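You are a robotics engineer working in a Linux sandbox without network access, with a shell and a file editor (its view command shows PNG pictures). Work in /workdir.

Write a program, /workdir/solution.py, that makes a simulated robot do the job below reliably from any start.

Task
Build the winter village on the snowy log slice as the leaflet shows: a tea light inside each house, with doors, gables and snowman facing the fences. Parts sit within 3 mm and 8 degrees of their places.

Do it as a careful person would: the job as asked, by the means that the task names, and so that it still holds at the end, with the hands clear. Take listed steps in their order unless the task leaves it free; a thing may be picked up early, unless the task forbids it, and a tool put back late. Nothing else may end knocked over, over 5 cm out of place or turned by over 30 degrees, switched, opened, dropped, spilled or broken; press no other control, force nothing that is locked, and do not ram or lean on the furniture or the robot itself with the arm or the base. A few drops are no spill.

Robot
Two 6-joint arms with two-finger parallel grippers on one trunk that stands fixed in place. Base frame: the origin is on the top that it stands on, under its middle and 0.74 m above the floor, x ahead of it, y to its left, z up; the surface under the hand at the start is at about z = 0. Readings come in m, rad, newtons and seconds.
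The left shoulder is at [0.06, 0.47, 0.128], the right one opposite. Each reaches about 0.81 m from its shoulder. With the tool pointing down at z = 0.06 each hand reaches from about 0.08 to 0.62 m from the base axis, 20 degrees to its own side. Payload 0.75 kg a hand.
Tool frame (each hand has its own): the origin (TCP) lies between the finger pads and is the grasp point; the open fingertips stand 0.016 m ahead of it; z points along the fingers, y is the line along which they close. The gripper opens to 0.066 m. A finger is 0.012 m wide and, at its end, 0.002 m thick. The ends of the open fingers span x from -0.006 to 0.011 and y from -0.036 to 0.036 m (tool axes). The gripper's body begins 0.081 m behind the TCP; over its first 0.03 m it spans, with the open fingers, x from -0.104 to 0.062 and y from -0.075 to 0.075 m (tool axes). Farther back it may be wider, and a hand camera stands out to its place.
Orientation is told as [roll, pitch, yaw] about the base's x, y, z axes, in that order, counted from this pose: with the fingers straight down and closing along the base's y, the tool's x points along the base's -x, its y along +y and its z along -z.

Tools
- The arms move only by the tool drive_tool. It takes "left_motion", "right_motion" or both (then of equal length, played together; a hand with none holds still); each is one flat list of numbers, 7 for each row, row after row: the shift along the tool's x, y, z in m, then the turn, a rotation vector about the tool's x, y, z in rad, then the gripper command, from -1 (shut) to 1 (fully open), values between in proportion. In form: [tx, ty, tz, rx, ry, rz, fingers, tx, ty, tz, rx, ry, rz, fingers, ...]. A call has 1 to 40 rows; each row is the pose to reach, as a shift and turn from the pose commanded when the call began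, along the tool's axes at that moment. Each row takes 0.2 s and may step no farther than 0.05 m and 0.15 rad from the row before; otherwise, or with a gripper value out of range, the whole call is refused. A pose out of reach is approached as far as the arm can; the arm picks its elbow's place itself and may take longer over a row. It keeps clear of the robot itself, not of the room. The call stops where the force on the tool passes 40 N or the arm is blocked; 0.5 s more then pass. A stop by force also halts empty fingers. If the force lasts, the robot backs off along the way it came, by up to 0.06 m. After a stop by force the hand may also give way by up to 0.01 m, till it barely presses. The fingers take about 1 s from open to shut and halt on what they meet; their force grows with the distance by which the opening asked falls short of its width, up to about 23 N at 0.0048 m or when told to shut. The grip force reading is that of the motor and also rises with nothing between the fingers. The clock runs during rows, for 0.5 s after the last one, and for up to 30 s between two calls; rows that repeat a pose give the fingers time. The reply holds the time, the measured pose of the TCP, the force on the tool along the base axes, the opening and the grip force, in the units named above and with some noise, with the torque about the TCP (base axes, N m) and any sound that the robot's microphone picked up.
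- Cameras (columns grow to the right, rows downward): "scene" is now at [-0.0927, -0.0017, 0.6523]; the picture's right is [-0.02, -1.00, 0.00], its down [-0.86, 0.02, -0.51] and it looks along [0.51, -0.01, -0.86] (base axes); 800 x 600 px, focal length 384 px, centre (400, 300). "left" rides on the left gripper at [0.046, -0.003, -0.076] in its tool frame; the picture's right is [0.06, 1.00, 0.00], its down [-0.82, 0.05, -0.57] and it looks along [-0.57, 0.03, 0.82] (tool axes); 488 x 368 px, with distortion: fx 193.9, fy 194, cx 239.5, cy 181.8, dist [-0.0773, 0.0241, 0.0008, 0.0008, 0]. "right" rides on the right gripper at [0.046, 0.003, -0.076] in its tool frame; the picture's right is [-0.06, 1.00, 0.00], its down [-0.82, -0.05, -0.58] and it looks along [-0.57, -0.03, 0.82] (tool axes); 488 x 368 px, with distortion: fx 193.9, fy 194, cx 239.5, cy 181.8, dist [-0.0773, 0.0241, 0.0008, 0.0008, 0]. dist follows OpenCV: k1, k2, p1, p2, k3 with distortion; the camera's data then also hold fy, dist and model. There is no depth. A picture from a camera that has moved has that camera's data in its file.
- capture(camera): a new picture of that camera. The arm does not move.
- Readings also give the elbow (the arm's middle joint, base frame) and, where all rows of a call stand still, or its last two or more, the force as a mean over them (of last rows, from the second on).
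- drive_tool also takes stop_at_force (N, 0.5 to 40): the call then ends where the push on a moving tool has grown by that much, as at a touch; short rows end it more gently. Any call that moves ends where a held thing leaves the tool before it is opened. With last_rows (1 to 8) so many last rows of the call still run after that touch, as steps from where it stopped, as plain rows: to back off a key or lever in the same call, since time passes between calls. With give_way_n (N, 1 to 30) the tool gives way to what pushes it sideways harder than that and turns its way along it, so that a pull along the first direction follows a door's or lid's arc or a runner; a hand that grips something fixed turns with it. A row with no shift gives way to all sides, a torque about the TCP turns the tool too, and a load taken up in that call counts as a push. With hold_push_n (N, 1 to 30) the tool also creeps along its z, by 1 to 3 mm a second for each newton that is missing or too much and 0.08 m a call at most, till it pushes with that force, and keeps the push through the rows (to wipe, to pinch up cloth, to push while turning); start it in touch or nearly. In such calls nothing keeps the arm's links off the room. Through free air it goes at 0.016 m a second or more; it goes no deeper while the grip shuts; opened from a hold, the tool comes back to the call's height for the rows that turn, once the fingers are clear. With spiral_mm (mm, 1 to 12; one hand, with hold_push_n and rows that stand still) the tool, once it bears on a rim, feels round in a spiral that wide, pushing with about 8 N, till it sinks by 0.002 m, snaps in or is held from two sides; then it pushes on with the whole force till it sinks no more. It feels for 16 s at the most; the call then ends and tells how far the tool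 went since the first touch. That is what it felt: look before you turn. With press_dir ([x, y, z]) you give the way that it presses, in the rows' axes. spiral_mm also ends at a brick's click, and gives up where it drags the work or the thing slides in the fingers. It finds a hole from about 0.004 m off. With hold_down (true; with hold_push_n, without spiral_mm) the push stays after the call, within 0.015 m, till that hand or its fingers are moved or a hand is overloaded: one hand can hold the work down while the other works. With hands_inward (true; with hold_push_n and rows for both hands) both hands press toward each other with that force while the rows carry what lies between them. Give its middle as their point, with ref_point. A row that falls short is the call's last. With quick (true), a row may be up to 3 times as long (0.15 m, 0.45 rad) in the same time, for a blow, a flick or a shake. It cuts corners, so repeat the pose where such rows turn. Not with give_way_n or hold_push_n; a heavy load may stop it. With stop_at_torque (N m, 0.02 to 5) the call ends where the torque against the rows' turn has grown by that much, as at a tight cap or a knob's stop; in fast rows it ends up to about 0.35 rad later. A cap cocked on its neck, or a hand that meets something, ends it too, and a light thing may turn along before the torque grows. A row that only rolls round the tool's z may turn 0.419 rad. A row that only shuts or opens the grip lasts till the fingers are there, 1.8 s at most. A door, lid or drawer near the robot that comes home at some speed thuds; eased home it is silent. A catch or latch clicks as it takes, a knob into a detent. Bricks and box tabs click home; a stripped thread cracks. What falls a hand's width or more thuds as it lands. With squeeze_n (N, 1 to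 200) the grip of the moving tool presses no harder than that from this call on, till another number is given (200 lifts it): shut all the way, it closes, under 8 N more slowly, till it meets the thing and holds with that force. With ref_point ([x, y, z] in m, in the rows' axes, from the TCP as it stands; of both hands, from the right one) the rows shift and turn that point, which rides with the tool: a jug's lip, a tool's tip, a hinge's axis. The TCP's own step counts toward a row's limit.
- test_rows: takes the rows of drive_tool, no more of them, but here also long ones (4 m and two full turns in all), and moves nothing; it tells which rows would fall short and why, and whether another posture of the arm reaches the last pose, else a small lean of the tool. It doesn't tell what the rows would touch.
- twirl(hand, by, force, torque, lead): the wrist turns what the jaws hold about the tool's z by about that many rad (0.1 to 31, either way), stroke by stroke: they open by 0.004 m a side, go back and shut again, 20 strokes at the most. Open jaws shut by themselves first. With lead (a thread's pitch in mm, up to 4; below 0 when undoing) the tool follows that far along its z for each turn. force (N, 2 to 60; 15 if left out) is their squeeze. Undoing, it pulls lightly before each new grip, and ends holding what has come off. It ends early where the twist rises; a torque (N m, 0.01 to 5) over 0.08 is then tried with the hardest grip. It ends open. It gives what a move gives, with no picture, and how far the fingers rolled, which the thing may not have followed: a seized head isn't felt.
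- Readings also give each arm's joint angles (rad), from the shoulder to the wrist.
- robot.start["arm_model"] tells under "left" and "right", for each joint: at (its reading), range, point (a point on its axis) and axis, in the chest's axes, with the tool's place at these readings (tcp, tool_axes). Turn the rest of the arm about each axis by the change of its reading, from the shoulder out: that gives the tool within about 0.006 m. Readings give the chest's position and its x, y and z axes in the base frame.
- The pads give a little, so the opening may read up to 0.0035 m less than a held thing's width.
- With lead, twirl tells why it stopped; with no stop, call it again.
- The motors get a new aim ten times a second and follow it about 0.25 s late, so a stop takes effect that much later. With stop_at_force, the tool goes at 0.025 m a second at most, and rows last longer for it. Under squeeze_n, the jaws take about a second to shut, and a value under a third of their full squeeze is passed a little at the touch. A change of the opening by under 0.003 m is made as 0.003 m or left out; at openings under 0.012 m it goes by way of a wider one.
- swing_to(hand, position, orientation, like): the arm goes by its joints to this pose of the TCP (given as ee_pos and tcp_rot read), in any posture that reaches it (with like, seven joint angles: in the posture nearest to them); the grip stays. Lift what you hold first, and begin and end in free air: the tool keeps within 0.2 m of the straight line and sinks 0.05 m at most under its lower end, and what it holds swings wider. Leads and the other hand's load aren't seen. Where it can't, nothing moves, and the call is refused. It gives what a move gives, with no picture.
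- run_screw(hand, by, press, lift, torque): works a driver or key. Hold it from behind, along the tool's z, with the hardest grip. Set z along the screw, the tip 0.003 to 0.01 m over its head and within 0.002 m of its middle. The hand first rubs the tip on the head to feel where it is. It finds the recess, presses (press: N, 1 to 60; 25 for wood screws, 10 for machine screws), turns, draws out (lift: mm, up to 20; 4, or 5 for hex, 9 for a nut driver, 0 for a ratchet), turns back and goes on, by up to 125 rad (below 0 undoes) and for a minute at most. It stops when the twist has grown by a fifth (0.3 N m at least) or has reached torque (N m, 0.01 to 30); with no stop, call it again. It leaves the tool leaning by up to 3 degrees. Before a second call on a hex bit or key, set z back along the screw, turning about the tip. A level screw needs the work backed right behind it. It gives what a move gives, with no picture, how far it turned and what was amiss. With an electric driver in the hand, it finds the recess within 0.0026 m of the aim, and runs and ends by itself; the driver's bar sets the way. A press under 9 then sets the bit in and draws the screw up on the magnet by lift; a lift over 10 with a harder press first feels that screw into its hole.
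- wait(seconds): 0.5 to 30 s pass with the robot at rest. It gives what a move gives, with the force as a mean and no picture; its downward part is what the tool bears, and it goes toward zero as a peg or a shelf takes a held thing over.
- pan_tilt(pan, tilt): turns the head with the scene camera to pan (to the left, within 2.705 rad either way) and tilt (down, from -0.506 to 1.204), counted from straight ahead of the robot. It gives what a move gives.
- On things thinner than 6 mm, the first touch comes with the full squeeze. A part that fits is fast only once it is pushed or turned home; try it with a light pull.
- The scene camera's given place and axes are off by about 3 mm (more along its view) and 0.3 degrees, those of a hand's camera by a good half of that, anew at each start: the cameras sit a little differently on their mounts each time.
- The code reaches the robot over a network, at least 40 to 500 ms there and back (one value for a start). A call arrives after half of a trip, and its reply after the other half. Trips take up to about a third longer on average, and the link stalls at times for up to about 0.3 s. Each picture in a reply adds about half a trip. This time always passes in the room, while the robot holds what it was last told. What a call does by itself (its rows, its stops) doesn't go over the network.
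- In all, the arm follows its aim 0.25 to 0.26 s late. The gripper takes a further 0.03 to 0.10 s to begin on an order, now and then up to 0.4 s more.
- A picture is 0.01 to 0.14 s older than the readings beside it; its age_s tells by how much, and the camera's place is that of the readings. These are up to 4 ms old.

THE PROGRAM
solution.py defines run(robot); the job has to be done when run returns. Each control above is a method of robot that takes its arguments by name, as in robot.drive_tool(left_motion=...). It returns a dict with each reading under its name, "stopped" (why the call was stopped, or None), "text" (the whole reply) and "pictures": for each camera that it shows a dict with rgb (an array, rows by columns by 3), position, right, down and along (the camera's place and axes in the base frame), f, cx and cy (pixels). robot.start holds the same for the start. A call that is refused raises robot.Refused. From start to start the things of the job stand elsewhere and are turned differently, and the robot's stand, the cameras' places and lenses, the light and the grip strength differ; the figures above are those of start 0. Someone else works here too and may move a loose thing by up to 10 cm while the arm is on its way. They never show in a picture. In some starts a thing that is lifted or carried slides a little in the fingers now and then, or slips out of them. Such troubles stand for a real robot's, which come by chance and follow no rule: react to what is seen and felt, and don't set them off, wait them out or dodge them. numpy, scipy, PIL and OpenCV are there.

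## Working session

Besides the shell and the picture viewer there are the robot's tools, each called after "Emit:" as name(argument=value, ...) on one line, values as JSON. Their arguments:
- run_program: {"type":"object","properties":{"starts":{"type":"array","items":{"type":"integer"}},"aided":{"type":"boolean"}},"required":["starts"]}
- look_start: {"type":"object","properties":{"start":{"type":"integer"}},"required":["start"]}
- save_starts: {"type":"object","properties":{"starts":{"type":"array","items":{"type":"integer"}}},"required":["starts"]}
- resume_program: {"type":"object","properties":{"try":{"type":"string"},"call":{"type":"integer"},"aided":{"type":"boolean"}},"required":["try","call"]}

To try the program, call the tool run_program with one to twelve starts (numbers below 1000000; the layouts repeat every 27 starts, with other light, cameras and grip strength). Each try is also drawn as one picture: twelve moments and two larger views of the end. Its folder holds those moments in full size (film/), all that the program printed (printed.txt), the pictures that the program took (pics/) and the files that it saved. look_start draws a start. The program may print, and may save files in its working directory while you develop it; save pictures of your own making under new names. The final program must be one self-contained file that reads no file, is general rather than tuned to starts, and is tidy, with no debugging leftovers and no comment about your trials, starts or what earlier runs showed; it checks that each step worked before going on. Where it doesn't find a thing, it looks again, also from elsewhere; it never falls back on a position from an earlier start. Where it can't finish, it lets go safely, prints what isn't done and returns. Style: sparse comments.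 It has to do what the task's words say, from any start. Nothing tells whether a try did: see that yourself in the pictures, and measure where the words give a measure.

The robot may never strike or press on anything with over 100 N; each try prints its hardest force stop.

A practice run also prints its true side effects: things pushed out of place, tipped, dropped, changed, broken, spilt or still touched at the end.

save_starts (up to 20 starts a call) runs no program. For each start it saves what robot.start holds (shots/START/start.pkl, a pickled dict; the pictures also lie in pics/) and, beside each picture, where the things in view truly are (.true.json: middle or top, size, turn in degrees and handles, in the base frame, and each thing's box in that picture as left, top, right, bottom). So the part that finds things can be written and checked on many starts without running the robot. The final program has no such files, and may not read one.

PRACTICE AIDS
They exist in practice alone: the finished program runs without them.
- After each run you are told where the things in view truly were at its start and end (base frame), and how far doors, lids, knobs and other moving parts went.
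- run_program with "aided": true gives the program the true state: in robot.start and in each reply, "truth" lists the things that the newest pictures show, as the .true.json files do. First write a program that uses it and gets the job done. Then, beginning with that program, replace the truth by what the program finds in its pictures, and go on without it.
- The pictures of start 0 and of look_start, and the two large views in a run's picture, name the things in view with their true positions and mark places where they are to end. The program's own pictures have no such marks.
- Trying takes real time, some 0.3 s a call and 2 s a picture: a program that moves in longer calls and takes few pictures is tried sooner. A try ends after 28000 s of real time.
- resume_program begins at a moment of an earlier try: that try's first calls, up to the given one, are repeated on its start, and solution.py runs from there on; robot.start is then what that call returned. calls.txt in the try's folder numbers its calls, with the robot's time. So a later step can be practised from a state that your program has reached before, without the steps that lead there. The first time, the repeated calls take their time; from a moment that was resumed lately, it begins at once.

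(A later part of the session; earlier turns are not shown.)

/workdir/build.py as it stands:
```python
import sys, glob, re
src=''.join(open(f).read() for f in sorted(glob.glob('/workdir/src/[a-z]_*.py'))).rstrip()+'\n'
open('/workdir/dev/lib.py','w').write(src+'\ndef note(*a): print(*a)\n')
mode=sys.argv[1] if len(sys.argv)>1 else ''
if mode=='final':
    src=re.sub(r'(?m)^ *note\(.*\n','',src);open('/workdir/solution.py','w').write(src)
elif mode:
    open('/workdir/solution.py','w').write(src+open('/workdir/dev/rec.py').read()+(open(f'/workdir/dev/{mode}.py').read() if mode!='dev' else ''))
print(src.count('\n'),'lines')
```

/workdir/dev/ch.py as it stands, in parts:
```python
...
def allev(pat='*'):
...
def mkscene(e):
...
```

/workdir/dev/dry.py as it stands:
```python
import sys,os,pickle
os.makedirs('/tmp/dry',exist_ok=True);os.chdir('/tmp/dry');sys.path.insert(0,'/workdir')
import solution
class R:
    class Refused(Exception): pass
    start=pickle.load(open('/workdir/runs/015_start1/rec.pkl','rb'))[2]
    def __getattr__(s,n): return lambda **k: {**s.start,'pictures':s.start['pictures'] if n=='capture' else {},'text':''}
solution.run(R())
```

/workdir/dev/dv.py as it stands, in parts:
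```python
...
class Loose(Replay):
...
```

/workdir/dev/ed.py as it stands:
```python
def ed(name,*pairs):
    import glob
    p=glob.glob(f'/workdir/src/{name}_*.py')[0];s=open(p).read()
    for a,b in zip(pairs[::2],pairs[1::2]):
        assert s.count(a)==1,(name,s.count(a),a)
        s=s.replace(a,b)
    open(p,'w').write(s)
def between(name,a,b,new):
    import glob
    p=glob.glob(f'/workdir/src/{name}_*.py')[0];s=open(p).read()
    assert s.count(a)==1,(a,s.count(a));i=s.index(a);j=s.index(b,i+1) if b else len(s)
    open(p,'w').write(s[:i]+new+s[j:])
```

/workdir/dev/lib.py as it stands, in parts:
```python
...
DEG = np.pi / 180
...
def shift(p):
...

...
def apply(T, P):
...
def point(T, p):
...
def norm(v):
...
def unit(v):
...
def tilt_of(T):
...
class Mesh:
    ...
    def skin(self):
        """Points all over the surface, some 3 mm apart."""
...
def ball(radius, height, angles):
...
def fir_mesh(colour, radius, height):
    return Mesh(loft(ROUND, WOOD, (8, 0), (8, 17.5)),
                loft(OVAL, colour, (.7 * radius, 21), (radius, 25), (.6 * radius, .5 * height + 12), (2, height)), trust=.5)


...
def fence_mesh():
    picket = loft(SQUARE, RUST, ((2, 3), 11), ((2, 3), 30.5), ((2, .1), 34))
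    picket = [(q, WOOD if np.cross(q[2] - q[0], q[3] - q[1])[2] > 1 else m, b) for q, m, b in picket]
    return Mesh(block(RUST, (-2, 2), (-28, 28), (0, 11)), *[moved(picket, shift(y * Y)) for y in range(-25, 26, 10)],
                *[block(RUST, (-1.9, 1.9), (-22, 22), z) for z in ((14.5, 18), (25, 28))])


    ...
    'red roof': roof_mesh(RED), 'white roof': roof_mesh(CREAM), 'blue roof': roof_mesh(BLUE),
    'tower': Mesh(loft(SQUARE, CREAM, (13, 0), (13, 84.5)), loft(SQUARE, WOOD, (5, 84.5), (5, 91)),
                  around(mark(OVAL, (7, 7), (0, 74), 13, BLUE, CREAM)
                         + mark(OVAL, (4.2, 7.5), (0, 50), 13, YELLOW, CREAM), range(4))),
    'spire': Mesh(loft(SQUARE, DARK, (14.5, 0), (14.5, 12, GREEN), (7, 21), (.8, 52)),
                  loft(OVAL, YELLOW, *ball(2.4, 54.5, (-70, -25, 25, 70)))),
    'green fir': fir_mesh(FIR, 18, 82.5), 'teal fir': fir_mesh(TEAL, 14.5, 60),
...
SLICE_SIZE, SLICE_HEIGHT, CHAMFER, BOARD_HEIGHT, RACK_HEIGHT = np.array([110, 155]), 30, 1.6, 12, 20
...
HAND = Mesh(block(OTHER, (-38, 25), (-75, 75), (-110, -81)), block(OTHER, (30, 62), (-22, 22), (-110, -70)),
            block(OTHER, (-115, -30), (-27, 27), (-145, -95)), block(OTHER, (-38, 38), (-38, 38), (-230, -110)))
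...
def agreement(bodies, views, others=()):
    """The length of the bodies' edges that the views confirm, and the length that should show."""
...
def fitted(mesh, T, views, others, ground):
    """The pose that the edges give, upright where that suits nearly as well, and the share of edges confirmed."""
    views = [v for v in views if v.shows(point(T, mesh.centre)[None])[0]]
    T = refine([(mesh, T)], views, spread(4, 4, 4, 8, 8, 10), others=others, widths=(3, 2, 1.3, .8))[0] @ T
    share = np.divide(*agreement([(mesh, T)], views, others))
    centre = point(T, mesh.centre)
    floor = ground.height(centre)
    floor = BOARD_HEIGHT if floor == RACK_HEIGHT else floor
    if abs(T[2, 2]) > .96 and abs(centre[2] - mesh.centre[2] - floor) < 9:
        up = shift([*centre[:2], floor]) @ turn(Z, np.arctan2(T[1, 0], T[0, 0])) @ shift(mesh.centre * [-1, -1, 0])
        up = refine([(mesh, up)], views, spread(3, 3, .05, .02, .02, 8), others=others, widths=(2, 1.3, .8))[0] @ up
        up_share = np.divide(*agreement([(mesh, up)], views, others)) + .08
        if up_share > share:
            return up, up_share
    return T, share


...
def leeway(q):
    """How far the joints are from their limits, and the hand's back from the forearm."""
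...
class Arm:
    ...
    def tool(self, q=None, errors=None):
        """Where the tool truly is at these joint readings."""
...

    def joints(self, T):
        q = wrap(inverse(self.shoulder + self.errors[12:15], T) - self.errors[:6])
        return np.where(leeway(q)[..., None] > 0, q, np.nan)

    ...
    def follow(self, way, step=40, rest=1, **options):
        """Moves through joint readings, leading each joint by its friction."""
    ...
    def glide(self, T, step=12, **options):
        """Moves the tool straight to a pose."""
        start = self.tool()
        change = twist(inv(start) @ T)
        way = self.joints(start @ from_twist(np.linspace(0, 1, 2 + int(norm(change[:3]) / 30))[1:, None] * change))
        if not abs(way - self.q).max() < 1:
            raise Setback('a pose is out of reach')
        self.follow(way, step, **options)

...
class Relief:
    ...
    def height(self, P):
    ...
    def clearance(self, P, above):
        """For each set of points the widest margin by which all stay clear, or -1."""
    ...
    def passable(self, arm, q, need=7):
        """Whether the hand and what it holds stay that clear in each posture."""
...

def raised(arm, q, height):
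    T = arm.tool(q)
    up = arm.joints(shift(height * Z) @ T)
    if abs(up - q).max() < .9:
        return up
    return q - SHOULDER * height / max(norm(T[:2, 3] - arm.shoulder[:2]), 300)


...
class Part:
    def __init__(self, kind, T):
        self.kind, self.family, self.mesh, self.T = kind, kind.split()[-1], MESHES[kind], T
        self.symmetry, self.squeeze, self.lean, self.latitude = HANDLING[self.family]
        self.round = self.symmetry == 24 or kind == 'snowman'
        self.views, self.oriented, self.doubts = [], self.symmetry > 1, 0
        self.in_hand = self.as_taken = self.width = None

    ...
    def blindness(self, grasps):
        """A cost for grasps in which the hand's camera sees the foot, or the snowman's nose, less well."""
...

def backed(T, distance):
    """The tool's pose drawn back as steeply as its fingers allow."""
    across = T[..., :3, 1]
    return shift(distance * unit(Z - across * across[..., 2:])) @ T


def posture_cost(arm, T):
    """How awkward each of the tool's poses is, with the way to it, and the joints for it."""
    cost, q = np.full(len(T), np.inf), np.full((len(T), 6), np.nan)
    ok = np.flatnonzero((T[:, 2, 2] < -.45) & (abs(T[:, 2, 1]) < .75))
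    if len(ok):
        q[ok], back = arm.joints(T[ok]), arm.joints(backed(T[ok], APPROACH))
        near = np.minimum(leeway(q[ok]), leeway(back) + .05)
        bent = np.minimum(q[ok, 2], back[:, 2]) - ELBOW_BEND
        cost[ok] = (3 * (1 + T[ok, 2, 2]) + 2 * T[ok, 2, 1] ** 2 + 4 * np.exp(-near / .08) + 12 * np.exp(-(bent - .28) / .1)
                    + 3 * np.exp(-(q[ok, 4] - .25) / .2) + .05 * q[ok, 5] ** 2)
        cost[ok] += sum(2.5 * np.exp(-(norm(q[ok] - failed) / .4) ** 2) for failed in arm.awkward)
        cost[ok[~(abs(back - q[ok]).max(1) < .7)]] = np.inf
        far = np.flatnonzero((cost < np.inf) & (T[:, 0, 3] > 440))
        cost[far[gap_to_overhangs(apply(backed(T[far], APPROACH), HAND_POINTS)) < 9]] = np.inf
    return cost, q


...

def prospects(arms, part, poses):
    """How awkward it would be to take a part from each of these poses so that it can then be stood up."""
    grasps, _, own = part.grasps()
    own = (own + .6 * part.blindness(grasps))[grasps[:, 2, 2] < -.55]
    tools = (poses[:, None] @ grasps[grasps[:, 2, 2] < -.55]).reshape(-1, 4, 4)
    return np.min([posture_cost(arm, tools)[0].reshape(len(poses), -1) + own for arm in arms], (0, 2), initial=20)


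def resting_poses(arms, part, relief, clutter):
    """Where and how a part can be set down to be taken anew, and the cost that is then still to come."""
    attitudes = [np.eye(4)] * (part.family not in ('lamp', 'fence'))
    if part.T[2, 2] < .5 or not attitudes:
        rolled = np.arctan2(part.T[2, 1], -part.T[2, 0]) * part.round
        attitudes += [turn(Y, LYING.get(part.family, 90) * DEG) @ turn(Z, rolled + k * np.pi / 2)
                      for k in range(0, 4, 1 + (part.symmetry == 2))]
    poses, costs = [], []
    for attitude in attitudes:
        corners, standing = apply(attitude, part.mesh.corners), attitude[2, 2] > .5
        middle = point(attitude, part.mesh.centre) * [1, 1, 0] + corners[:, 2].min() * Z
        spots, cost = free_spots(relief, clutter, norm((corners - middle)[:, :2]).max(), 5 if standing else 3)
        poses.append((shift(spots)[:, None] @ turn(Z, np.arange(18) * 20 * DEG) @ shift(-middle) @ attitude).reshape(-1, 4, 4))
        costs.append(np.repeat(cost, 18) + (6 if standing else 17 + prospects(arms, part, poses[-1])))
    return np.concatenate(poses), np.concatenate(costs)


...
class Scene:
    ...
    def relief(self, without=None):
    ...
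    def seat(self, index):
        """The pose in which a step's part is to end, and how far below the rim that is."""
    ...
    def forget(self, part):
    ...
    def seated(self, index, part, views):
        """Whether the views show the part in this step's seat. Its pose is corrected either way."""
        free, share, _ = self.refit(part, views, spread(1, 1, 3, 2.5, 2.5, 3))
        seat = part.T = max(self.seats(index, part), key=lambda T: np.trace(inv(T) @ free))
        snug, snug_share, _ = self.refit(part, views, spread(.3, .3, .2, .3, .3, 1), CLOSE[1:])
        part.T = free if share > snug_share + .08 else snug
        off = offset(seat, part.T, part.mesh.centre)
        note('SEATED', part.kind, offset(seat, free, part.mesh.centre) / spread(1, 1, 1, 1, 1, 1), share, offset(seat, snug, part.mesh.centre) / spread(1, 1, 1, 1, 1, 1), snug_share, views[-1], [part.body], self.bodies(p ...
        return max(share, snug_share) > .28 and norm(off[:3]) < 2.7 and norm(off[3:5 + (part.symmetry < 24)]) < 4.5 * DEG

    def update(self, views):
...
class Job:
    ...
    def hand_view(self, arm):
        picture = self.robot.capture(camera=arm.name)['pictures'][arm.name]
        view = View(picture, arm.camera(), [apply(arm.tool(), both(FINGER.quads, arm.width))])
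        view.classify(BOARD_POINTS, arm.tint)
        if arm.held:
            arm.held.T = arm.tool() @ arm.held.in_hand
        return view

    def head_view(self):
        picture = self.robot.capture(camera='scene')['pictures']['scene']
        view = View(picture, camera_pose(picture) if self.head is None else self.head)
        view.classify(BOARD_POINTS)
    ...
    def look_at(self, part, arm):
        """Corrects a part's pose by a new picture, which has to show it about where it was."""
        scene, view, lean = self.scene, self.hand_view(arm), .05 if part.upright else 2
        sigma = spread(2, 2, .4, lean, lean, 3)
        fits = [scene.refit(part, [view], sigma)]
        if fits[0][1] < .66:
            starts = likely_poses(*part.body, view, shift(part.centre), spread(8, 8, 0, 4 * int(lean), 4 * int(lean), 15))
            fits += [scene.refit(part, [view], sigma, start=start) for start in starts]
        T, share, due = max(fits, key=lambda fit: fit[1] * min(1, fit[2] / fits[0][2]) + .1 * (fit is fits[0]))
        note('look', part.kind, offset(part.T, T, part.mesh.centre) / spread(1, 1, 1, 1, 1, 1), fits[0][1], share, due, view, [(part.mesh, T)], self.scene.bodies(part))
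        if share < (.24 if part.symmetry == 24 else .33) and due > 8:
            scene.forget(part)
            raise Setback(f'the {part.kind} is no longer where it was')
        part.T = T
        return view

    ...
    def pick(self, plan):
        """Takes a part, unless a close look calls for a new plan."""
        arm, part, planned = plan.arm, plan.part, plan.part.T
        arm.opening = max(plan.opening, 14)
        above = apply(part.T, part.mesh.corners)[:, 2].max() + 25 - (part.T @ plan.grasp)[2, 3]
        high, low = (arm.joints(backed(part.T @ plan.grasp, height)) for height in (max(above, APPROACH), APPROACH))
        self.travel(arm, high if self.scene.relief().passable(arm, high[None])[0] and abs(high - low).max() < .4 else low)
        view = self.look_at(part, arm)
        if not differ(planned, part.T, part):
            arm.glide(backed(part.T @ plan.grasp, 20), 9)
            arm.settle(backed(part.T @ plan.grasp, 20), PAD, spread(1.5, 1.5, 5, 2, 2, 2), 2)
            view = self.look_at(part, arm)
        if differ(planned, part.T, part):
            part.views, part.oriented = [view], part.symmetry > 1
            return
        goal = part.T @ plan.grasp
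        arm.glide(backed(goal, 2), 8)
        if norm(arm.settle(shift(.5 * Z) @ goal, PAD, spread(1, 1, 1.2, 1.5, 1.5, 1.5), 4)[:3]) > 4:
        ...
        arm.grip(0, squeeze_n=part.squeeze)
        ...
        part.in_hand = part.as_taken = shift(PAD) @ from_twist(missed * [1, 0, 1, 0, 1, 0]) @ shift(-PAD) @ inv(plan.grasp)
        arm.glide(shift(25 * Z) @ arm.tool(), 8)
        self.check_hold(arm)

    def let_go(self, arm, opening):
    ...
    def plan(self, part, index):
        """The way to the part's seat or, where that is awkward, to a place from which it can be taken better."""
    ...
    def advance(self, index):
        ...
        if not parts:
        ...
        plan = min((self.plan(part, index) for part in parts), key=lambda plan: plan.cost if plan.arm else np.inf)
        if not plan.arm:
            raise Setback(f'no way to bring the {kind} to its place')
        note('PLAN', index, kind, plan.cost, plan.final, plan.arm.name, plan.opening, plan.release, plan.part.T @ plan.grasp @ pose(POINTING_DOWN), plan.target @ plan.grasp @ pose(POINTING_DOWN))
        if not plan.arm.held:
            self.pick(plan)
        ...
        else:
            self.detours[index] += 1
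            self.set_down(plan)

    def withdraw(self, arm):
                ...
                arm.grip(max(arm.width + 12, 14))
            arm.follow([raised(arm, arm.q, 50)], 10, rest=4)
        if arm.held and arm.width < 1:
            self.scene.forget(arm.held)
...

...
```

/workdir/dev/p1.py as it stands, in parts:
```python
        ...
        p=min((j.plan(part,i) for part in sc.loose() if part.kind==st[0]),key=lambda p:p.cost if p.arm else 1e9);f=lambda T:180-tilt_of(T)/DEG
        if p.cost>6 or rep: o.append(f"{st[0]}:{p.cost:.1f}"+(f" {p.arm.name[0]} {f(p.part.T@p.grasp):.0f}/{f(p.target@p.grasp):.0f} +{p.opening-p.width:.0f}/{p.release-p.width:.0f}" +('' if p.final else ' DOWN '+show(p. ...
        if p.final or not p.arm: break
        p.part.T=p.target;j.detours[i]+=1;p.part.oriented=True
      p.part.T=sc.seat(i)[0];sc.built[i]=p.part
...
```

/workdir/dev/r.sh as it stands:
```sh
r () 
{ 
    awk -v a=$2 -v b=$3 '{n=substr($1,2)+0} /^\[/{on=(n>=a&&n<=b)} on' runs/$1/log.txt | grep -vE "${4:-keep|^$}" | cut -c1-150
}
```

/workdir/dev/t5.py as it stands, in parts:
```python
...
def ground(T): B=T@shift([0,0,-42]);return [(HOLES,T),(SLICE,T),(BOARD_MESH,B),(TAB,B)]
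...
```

```bash
cd /workdir/dev; export OMP_NUM_THREADS=1 OPENBLAS_NUM_THREADS=1; cat > /tmp/e.py <<'E'
from ed import *
ed('b','((2, 3), 30.5)','((2, 3), 32)','(14.5, 12, GREEN), (7, 21), (.8, 52))','(14.5, 12, GREEN), (8, 22), (.8, 52.5))','ball(2.4, 54.5,','ball(2.4, 55,',
'(5, 84.5), (5, 91)','(5, 84.5), (5, 92)','(7, 7), (0, 74)','(7, 7), (0, 73)','(4.2, 7.5), (0, 50)','(4.2, 7.5), (0, 49.5)',
'(radius, 25), (.6 * radius, .5 * height + 12)','(radius, 25.7), (.6 * radius, .5 * height + 12.5)')
ed('c','''    share = np.divide(*agreement([(mesh, T)], views, others))
    centre = point(T, mesh.centre)
''','''    centre, skin = point(T, mesh.centre), apply(T, mesh.skin)
    sunk = skin[:, 2] < np.minimum(ground.height(skin), BOARD_HEIGHT) - 3
    share = np.divide(*agreement([(mesh, T)], views, others)) - sunk.mean()
''','abs(T[2, 2]) > .96 and abs(centre[2] - mesh.centre[2] - floor) < 9','abs(T[2, 2]) > .94 and abs(centre[2] - mesh.centre[2] - floor) < (18 if floor < 20 else 9)')
ed('d','''    def joints(self, T):
''','''    def joints(self, T, least_leeway=0):
''','leeway(q)[..., None] > 0','leeway(q)[..., None] > least_leeway',
'[1:, None] * change))','[1:, None] * change), -.035)')
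ed('e','''def raised(arm, q, height):
    T = arm.tool(q)
    up = arm.joints(shift(height * Z) @ T)
''','''def backed(T, distance):
    """The tool's pose drawn back as steeply as its fingers allow."""
    across = T[..., :3, 1]
    return shift(distance * unit(Z - across * across[..., 2:])) @ T


def raised(arm, q, height):
    T = arm.tool(q)
    up = arm.joints(backed(T, height))
''')
between('f','def backed(','def posture_cost','')
ed('f','''        self.views, self.oriented, self.doubts = [], self.symmetry > 1, 0
''','''        self.faint = self.family in ('fir', 'lamp', 'snowman', 'fence')
        self.views, self.rested, self.oriented, self.doubts = [], [], self.symmetry > 1, 0
''')
between('f','def prospects(','def resting_poses','''def prospects(arms, part, poses):
    """How awkward it would be to take a part from each of these poses so that it can then be stood up."""
    def clear(T, height):
        return apply(T, HAND.corners)[..., 2].min(-1) > height

    grasps, _, own = part.grasps()
    ok = (grasps[:, 2, 2] < -.55) & clear(grasps, 12) & clear(poses[0] @ grasps, 24)
    tools, own = (poses[:, None] @ grasps[ok]).reshape(-1, 4, 4), (own + .6 * part.blindness(grasps))[ok]
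    return np.min([posture_cost(arm, tools)[0].reshape(len(poses), len(own)) + own for arm in arms], (0, 2), initial=20)


''')
ed('f','''    return np.concatenate(poses), np.concatenate(costs)
''','''    poses = np.concatenate(poses)
    in_vain = sum((norm(poses[:, :3, 3] - T[:3, 3]) < 150) & (poses[:, :3, 2] @ T[:3, 2] > .85) for T in part.rested if T[2, 2] < .5)
    return poses, np.concatenate(costs) + 8 * in_vain
''')
ed('g','''        return max(share, snug_share) > .28 and norm(off[:3]) < 2.7 and norm(off[3:5 + (part.symmetry < 24)]) < 4.5 * DEG
''','''        return (max(share, snug_share) > (.22 if part.faint else .35) and norm(off[:2]) < 3
                and off[2] < .55 * self.seat(index)[1] + .5 and norm(off[3:5 + (part.symmetry < 24)]) < 4.5 * DEG)
''')
ed('h','share < (.24 if part.symmetry == 24 else .33)','share < (.22 if part.faint else .33)',
'arm.glide(shift(25 * Z) @ arm.tool(), 8)','arm.glide(backed(arm.tool(), 25), 8)',
'''        if not plan.arm:
            raise''','''        if not plan.arm:
            if plan.part.in_hand is None:
                self.scene.forget(plan.part)
            raise''',
'''            self.detours[index] += 1
''','''            self.detours[index] += 1
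            plan.part.rested.append(plan.target)
''',
'''            arm.follow([raised(arm, arm.q, 50)], 10, rest=4)
''','''            up = raised(arm, arm.q, 50)
            arm.follow([up if self.scene.ground.passable(arm, up[None], 0)[0] and arm.tool()[2, 3] < 160 else arm.q], 10, rest=4)
''','''                if arm.held:
                    self.let_go(arm, arm.width + 12)
''','''                if arm.held:
                    corners = apply(arm.tool() @ arm.held.in_hand, arm.held.mesh.corners)
                    arm.glide(shift((1 - (corners[:, 2] - self.scene.relief().height(corners)).min()) * Z) @ arm.tool())
            with suppress(Setback):
                if arm.held:
                    self.let_go(arm, arm.width + 12)
''')
E
PYTHONPATH=. python /tmp/e.py; cd ..; python build.py x3; cd dev; python p1.py 0 13 17 23; cd ..; source dev/r.sh; grep -E "PLAN 13|teal" runs/018_start0/log.txt | grep -v keep | cut -c1-150; grep -E "snowman" runs/018_start7/log.txt | grep -v keep | cut -c1-150
```

```text
1815 lines
0 4 red house:6.6 l 3/30 +18/14 | white roof:6.5 r 15/15 +8/14 | spire:6.5 r 8/8 +22/14 | teal fir:46.6 r 11/8 +22/14 DOWN [ 414.6 -505.2   20.3] yaw 19.2 tilt 104.0 | teal fir:19.0 r 52/53 +22/14 DOWN [ 390. -370.   12.] yaw 20.0 tilt 0.0 | teal fir:3.9 r 30/30 +22/14
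13 4 teal fir:43.0 r 14/16 +22/14 DOWN [ 394.9 -508.7   20.6] yaw -9.1 tilt 104.0 | teal fir:20.6 r 52/53 +22/14 DOWN [ 390. -370.   12.] yaw 20.0 tilt 0.0 | teal fir:3.9 r 30/30 +22/14
17 4 spire:6.0 r 8/8 +22/14 | green fir:51.7 l 45/42 +22/14 DOWN [340. 350.  36.] yaw -31.5 tilt 104.0 | green fir:7.1 l 44/60 +22/14
23 3 white house:25.5 l 16/15 +18/14 DOWN [416.  502.7  24. ] yaw 10.0 tilt 90.0 | white house:7.2 l 52/38 +18/14 | red roof:14.9 r 32/0 +8/14 DOWN [ 430. -480.    0.] yaw 80.0 tilt 0.0 | red roof:5.3 r 30/30 +15/14 | spire:6.0 r 8/8 +22/14 | snowman:18.2 r 56/45 +22/14 DOWN [ 400.2 -479.1    0. ] yaw 80.0 tilt 0.0 | snowman:3.8 r 8/8 +22/14
[38] found teal fir <549.5 -289.5 19.8 yaw -96.8 tilt 107.9>
[463] PLAN 13 teal fir 28.81 False right 50.00 42.00 <572.1 -294.7 22.2 yaw 167.7 tilt 5.0> <403.7 -484.9 24.2 yaw -61.1 tilt 4.2>
[466] look teal fir [-2.4 1.5 -0.0 0.7 2.1 1.2] 0.54 0.54 41.09
[469] look teal fir [1.2 -0.1 -0.2 -0.4 -2.2 -0.1] 0.45 0.45 54.71
[472] grip teal fir [1.4 0.6 -0.1 -0.1 0.3 0.2] 27.40 28
[474] hold teal fir [0.4 -0.1 -0.1 -0.2 0.3 1.3] 0.46 [0.6 -0.0 -1.1 -0.3 7.1 1.7] 0.54 27.40
[474] PLAN 13 teal fir 25.28 False right 28.40 42.40 <567.9 -293.1 42.6 yaw 169.0 tilt 5.7> <401.9 -486.6 23.5 yaw -79.0 tilt 7.6>
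[476] hold teal fir [-0.1 -0.0 0.3 0.0 0.0 -0.5] 0.57 [-0.4 -0.1 0.9 0.3 -0.2 -0.5] 0.58 27.40
[485] look teal fir [-0.2 0.1 0.0 -0.6 -0.1 -0.3] 0.48 0.48 47.40
[485] PLAN 13 teal fir 26.12 False right 50.00 42.00 <397.7 -477.6 22.5 yaw 99.6 tilt 22.4> <401.3 -477.7 23.2 yaw 79.4 tilt 14.8>
[487] look teal fir [0.1 0.8 -0.1 2.6 0.3 0.7] 0.65 0.65 40.56
[490] look teal fir [0.4 -0.1 -0.3 2.5 -0.5 -0.3] 0.66 0.66 48.36
[493] grip teal fir [-0.2 -0.3 0.5 0.0 0.1 -0.1] 27.20 28
[495] hold teal fir [-0.2 0.1 0.0 0.0 -0.9 0.2] 0.74 [-0.3 0.1 -0.1 0.5 -2.5 0.3] 0.75 27.20
[495] PLAN 13 teal fir 24.13 False right 28.20 42.20 <394.9 -478.5 46.1 yaw 99.4 tilt 17.1> <401.3 -477.8 23.8 yaw 79.7 tilt 15.4>
[497] hold teal fir [-0.1 -0.0 -0.2 0.1 -1.0 0.6] 0.72 [-0.2 0.0 -0.5 0.8 -2.7 0.6] 0.70 27.20
[506] look teal fir [0.1 -0.3 -0.3 0.6 -0.5 -0.1] 0.66 0.66 41.93
[506] PLAN 13 teal fir 22.33 True right 50.00 42.00 <397.4 -477.7 22.6 yaw -99.6 tilt 46.5> <275.7 -108.1 62.7 yaw -179.9 tilt 59.9>
[508] look teal fir [0.6 1.7 -0.2 2.1 -0.6 -0.8] 0.61 0.61 39.55
[510] look teal fir [0.4 0.3 -0.3 0.1 0.1 0.2] 0.55 0.55 42.83
[514] grip teal fir [0.6 -0.7 0.2 0.5 -0.0 -0.1] 27.20 28
[516] hold teal fir [-0.1 0.1 -0.0 -0.2 -0.0 -0.3] 0.58 [-0.3 0.1 0.5 -1.4 -0.5 0.2] 0.57 27.20
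[516] PLAN 13 teal fir 19.25 True right 28.20 42.20 <396.5 -476.9 45.5 yaw -99.8 tilt 44.7> <275.6 -105.2 62.3 yaw 165.0 tilt 60.0>
[518] hold teal fir [0.8 -0.1 -0.6 -0.5 -0.5 -1.0] 0.49 [1.6 -0.1 -2.3 -0.7 -0.1 -0.8] 0.54 27.20
[520] hold teal fir [0.9 0.1 -0.5 0.1 -0.8 1.3] 0.52 [1.6 0.1 -2.2 -0.2 -0.5 2.4] 0.56 27.20
[530] hold teal fir [1.0 0.6 -0.2 0.2 -0.1 1.5] 0.43 [3.1 0.3 -3.2 2.1 5.3 3.3] 0.57 27.20
[530] PECK teal fir 0 [-0.0 0.3 -0.0 -1.0 -0.2 -0.2] [281.4 -108.4] 10 [1.5 0.0 3.4 0.7 -6.8 1.6]
[533] hold teal fir [-0.5 0.9 -0.1 0.2 -0.1 0.7] 0.30 [0.1 0.9 0.6 1.8 8.9 2.4] 0.55 26.80
[541] hold teal fir [1.2 -0.0 -0.1 0.1 -0.5 0.2] 0.39 [3.1 -0.2 -3.0 -1.2 1.3 1.0] 0.49 27.00
[541] PECK teal fir 1 [-0.6 -0.1 0.1 -1.0 0.0 -2.3] [283.1 -108.1] 10 [0.5 -0.5 1.2 -0.3 -1.2 1.1]
[545] SEATED teal fir [0.2 -0.3 1.3 -0.2 -3.0 0.9] 0.76 [0.3 -0.3 0.0 0.0 0.0 -0.0] 0.70
[702] SEATED teal fir [-0.2 -0.1 -0.1 -0.8 0.2 -1.1] 0.62 [-0.1 -0.1 -0.0 -0.1 0.0 -0.2] 0.61
[38] found snowman <133.0 -129.0 17.6 yaw -10.0 tilt 99.3>
[485] PLAN 15 snowman 13.46 False right 47.40 39.40 <103.1 -130.6 22.4 yaw 4.0 tilt 54.3> <404.2 -489.5 28.8 yaw -65.0 tilt 45.0>
[487] look snowman [-0.2 0.6 0.1 0.6 -0.5 0.2] 0.57 0.57 150.91
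[489] look snowman [0.2 0.1 -0.2 0.1 0.1 0.1] 0.60 0.60 193.41
[492] grip snowman [0.5 -0.3 0.2 0.5 0.1 0.4] 25.10 25.40
[494] hold snowman [-0.2 0.4 0.2 0.4 -0.1 0.7] 0.58 [-0.3 0.3 0.4 0.8 -0.2 0.5] 0.58 25.10
[494] PLAN 15 snowman 8.99 False right 26.10 40.10 <103.6 -131.0 45.0 yaw 5.3 tilt 54.8> <404.1 -490.2 28.9 yaw -64.4 tilt 45.0>
[496] hold snowman [-0.0 0.5 0.1 0.2 0.3 0.5] 0.55 [-0.0 0.5 0.1 -0.0 0.3 0.8] 0.55 25.10
[506] look snowman [0.0 -0.0 0.2 -0.0 -0.0 -0.0] 0.62 0.62 125.98
[506] orient snowman -27.85 <397.9 -480.6 0.2 yaw 118.5 tilt 0.0>
[508] look snowman [-0.5 0.1 0.3 -0.0 -0.0 2.3] 0.60 0.60 155.54
[508] orient snowman -61.49 <397.4 -480.5 0.5 yaw 120.8 tilt 0.0>
[508] PLAN 15 snowman 3.87 True right 47.40 39.40 <396.2 -479.4 34.8 yaw 136.3 tilt 7.5> <309.7 22.0 67.1 yaw 15.2 tilt 7.5>
[510] look snowman [0.1 -0.2 0.2 0.0 -0.0 0.0] 0.53 0.53 174.90
[514] look snowman [0.2 -0.1 0.2 0.0 -0.0 -0.1] 0.53 0.53 218.72
[517] grip snowman [-0.2 -0.0 -0.6 0.1 0.4 0.1] 24.80 25.40
[519] hold snowman [0.0 0.4 0.0 0.2 -0.0 -0.1] 0.50 [0.1 0.4 -0.1 0.2 -0.1 -0.1] 0.50 24.80
[519] PLAN 15 snowman 2.40 True right 25.80 39.80 <394.6 -479.5 58.4 yaw 136.2 tilt 8.2> <309.7 21.5 66.5 yaw 15.1 tilt 7.8>
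[521] hold snowman [-0.1 0.4 0.2 0.2 0.1 0.1] 0.51 [-0.2 0.4 0.4 0.2 0.2 0.0] 0.50 24.80
[525] hold snowman [-0.1 0.4 0.3 0.2 0.1 -0.1] 0.51 [-0.3 0.4 0.6 0.2 0.3 -0.3] 0.51 24.80
[533] hold snowman [0.2 0.3 0.0 0.2 1.0 -0.1] 0.43 [1.4 0.4 -0.0 0.0 4.0 -0.6] 0.45 24.80
[533] PECK snowman 0 [0.1 0.6 -0.1 0.5 0.2 0.1] [309.3 22.5] 10 [-0.5 -1.0 -0.4 -1.2 0.8 -0.4]
[537] orient snowman -4.40 <308.1 21.3 32.4 yaw 5.4 tilt 1.7>
[539] look snowman [-0.6 -0.4 0.0 0.0 0.0 -2.8] 0.47 0.47 112.45
[539] orient snowman 0.00 <307.5 20.9 32.4 yaw 164.6 tilt 1.7>
[541] look snowman [0.6 -0.8 0.1 0.0 -0.0 0.3] 0.48 0.48 141.72
[541] orient snowman -16.32 <308.1 20.1 32.4 yaw -3.1 tilt 1.7>
[543] look snowman [0.3 0.5 -0.0 0.0 -0.0 1.2] 0.55 0.55 147.88
[543] orient snowman -50.88 <308.5 20.6 32.4 yaw -1.8 tilt 1.7>
[543] SEATED snowman [-0.1 -0.5 0.6 0.2 0.3 -0.8] 0.54 [-0.0 -0.5 0.4 0.2 0.1 -0.3] 0.53
[649] SEATED snowman [0.2 -0.4 -0.6 -0.0 0.2 1.0] 0.43 [0.2 -0.3 -0.4 0.0 0.1 1.1] 0.43
```

```bash
cd /workdir/dev; export OMP_NUM_THREADS=1 OPENBLAS_NUM_THREADS=1; cat > /tmp/e.py <<'E'
from ed import *
between('f','def prospects(','def resting_poses','''def prospects(arms, part, poses, relief):
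    """How awkward it would be to take a part from each of these poses so that it can then be stood up."""
    grasps, _, own = Part(part.kind, poses[0]).grasps()
    ok = (grasps[:, 2, 2] < -.45) & (apply(grasps, HAND.corners)[..., 2].min(1) > 8)
    tools, own = (poses[:, None] @ grasps[ok]).reshape(-1, 4, 4), (own + .6 * part.blindness(grasps))[ok]
    cost = np.minimum(*[posture_cost(arm, tools)[0] for arm in arms])
    ok = np.flatnonzero(cost < np.inf)
    cost[ok[relief.clearance(apply(tools[ok], HAND.corners), 8) < 4]] = np.inf
    return np.min(cost.reshape(len(poses), -1) + own, 1, initial=20)


''')
ed('f','prospects(arms, part, poses[-1])','prospects(arms, part, poses[-1], relief)')
E
PYTHONPATH=. python /tmp/e.py; cd ..; python build.py x3; cd dev; sed -i 's/p.part.T=p.target;/p.part.T=p.target;p.part.rested.append(p.target);/; s/{f(p.target@p.grasp):.0f} +/{f(p.target@p.grasp):.0f} lean {np.arctan2(-p.grasp[2,0],-p.grasp[2,2])\/DEG:.0f} +/' p1.py; python p1.py 0 13 17 23; cat > p4.py <<'E'
from ch import *
e=[e for e in allev('018_start23') if e['n']==168][0]
j=Job(Loose('018_start23'));sc,p=mkscene(e);j.scene=sc;p.oriented=True
for a,c in zip(j.arms,e['cal']): a.errors=c
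f=lambda T:180-tilt_of(T)/DEG
for rep in range(5):
    pl=j.plan(p,4);print(pl.cost,pl.final,f(p.T@pl.grasp),f(pl.target@pl.grasp),pl.target[:3,3],pl.target[:3,2])
    if pl.final: break
    p.T=pl.target;p.rested.append(p.T);j.detours[4]+=1
E
python p4.py
```

```text
1815 lines
0 4 red house:6.6 l 3/30 lean 30 +18/14 | white roof:6.5 r 15/15 lean 15 +8/14 | spire:6.5 r 8/8 lean -7 +22/14 | teal fir:28.7 r 11/8 lean -98 +22/14 DOWN [ 365.4 -334.8   32.3] yaw -160.8 tilt 104.0 | teal fir:7.5 r 44/60 lean 60 +22/14
13 3 teal fir:25.0 r 14/16 lean 120 +22/14 DOWN [ 365.4 -334.8   32.6] yaw -149.1 tilt 104.0 | teal fir:7.2 r 44/60 lean 60 +22/14
17 4 spire:6.0 r 8/8 lean 7 +22/14 | green fir:33.7 l 45/42 lean 105 +22/14 DOWN [342.4 336.3  36. ] yaw -11.5 tilt 104.0 | green fir:7.0 l 44/60 lean 60 +22/14
23 4 white house:25.2 l 16/15 lean 105 +18/14 DOWN [133. 160.  24.] yaw -90.0 tilt 90.0 | white house:6.3 l 60/30 lean -30 +18/14 | red roof:14.9 r 32/0 lean -0 +8/14 DOWN [ 430. -480.    0.] yaw 80.0 tilt 0.0 | red roof:5.3 r 30/30 lean -30 +15/14 | spire:6.0 r 8/8 lean 7 +22/14 | snowman:18.2 r 56/45 lean -45 +22/14 DOWN [ 400.2 -479.1    0. ] yaw 80.0 tilt 0.0 | snowman:3.8 r 8/8 lean 7 +22/14
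24.397265464635485 False 6.593081214981879 7.500000000000028 [133.   160.    24.05] [-1.  0.  0.]
13.68303597579603 False 59.999999999999986 30.0 [110. 160.   0.] [0. 0. 1.]
3.6002596034970575 True 15.0 15.050644365204846 [388.18  12.49  36.92] [0. 0. 1.]
```

```bash
cd /workdir; export OMP_NUM_THREADS=1 OPENBLAS_NUM_THREADS=1; python dev/names.py; timeout 100 python dev/dry.py | tail -3; grep -c Traceback /tmp/dry/log.txt
```

```text
unused {'run', 'HOLE'}
unused methods []
Not done: the fence (right slot).
END calls 153 wall 25 in calls 0

0
```

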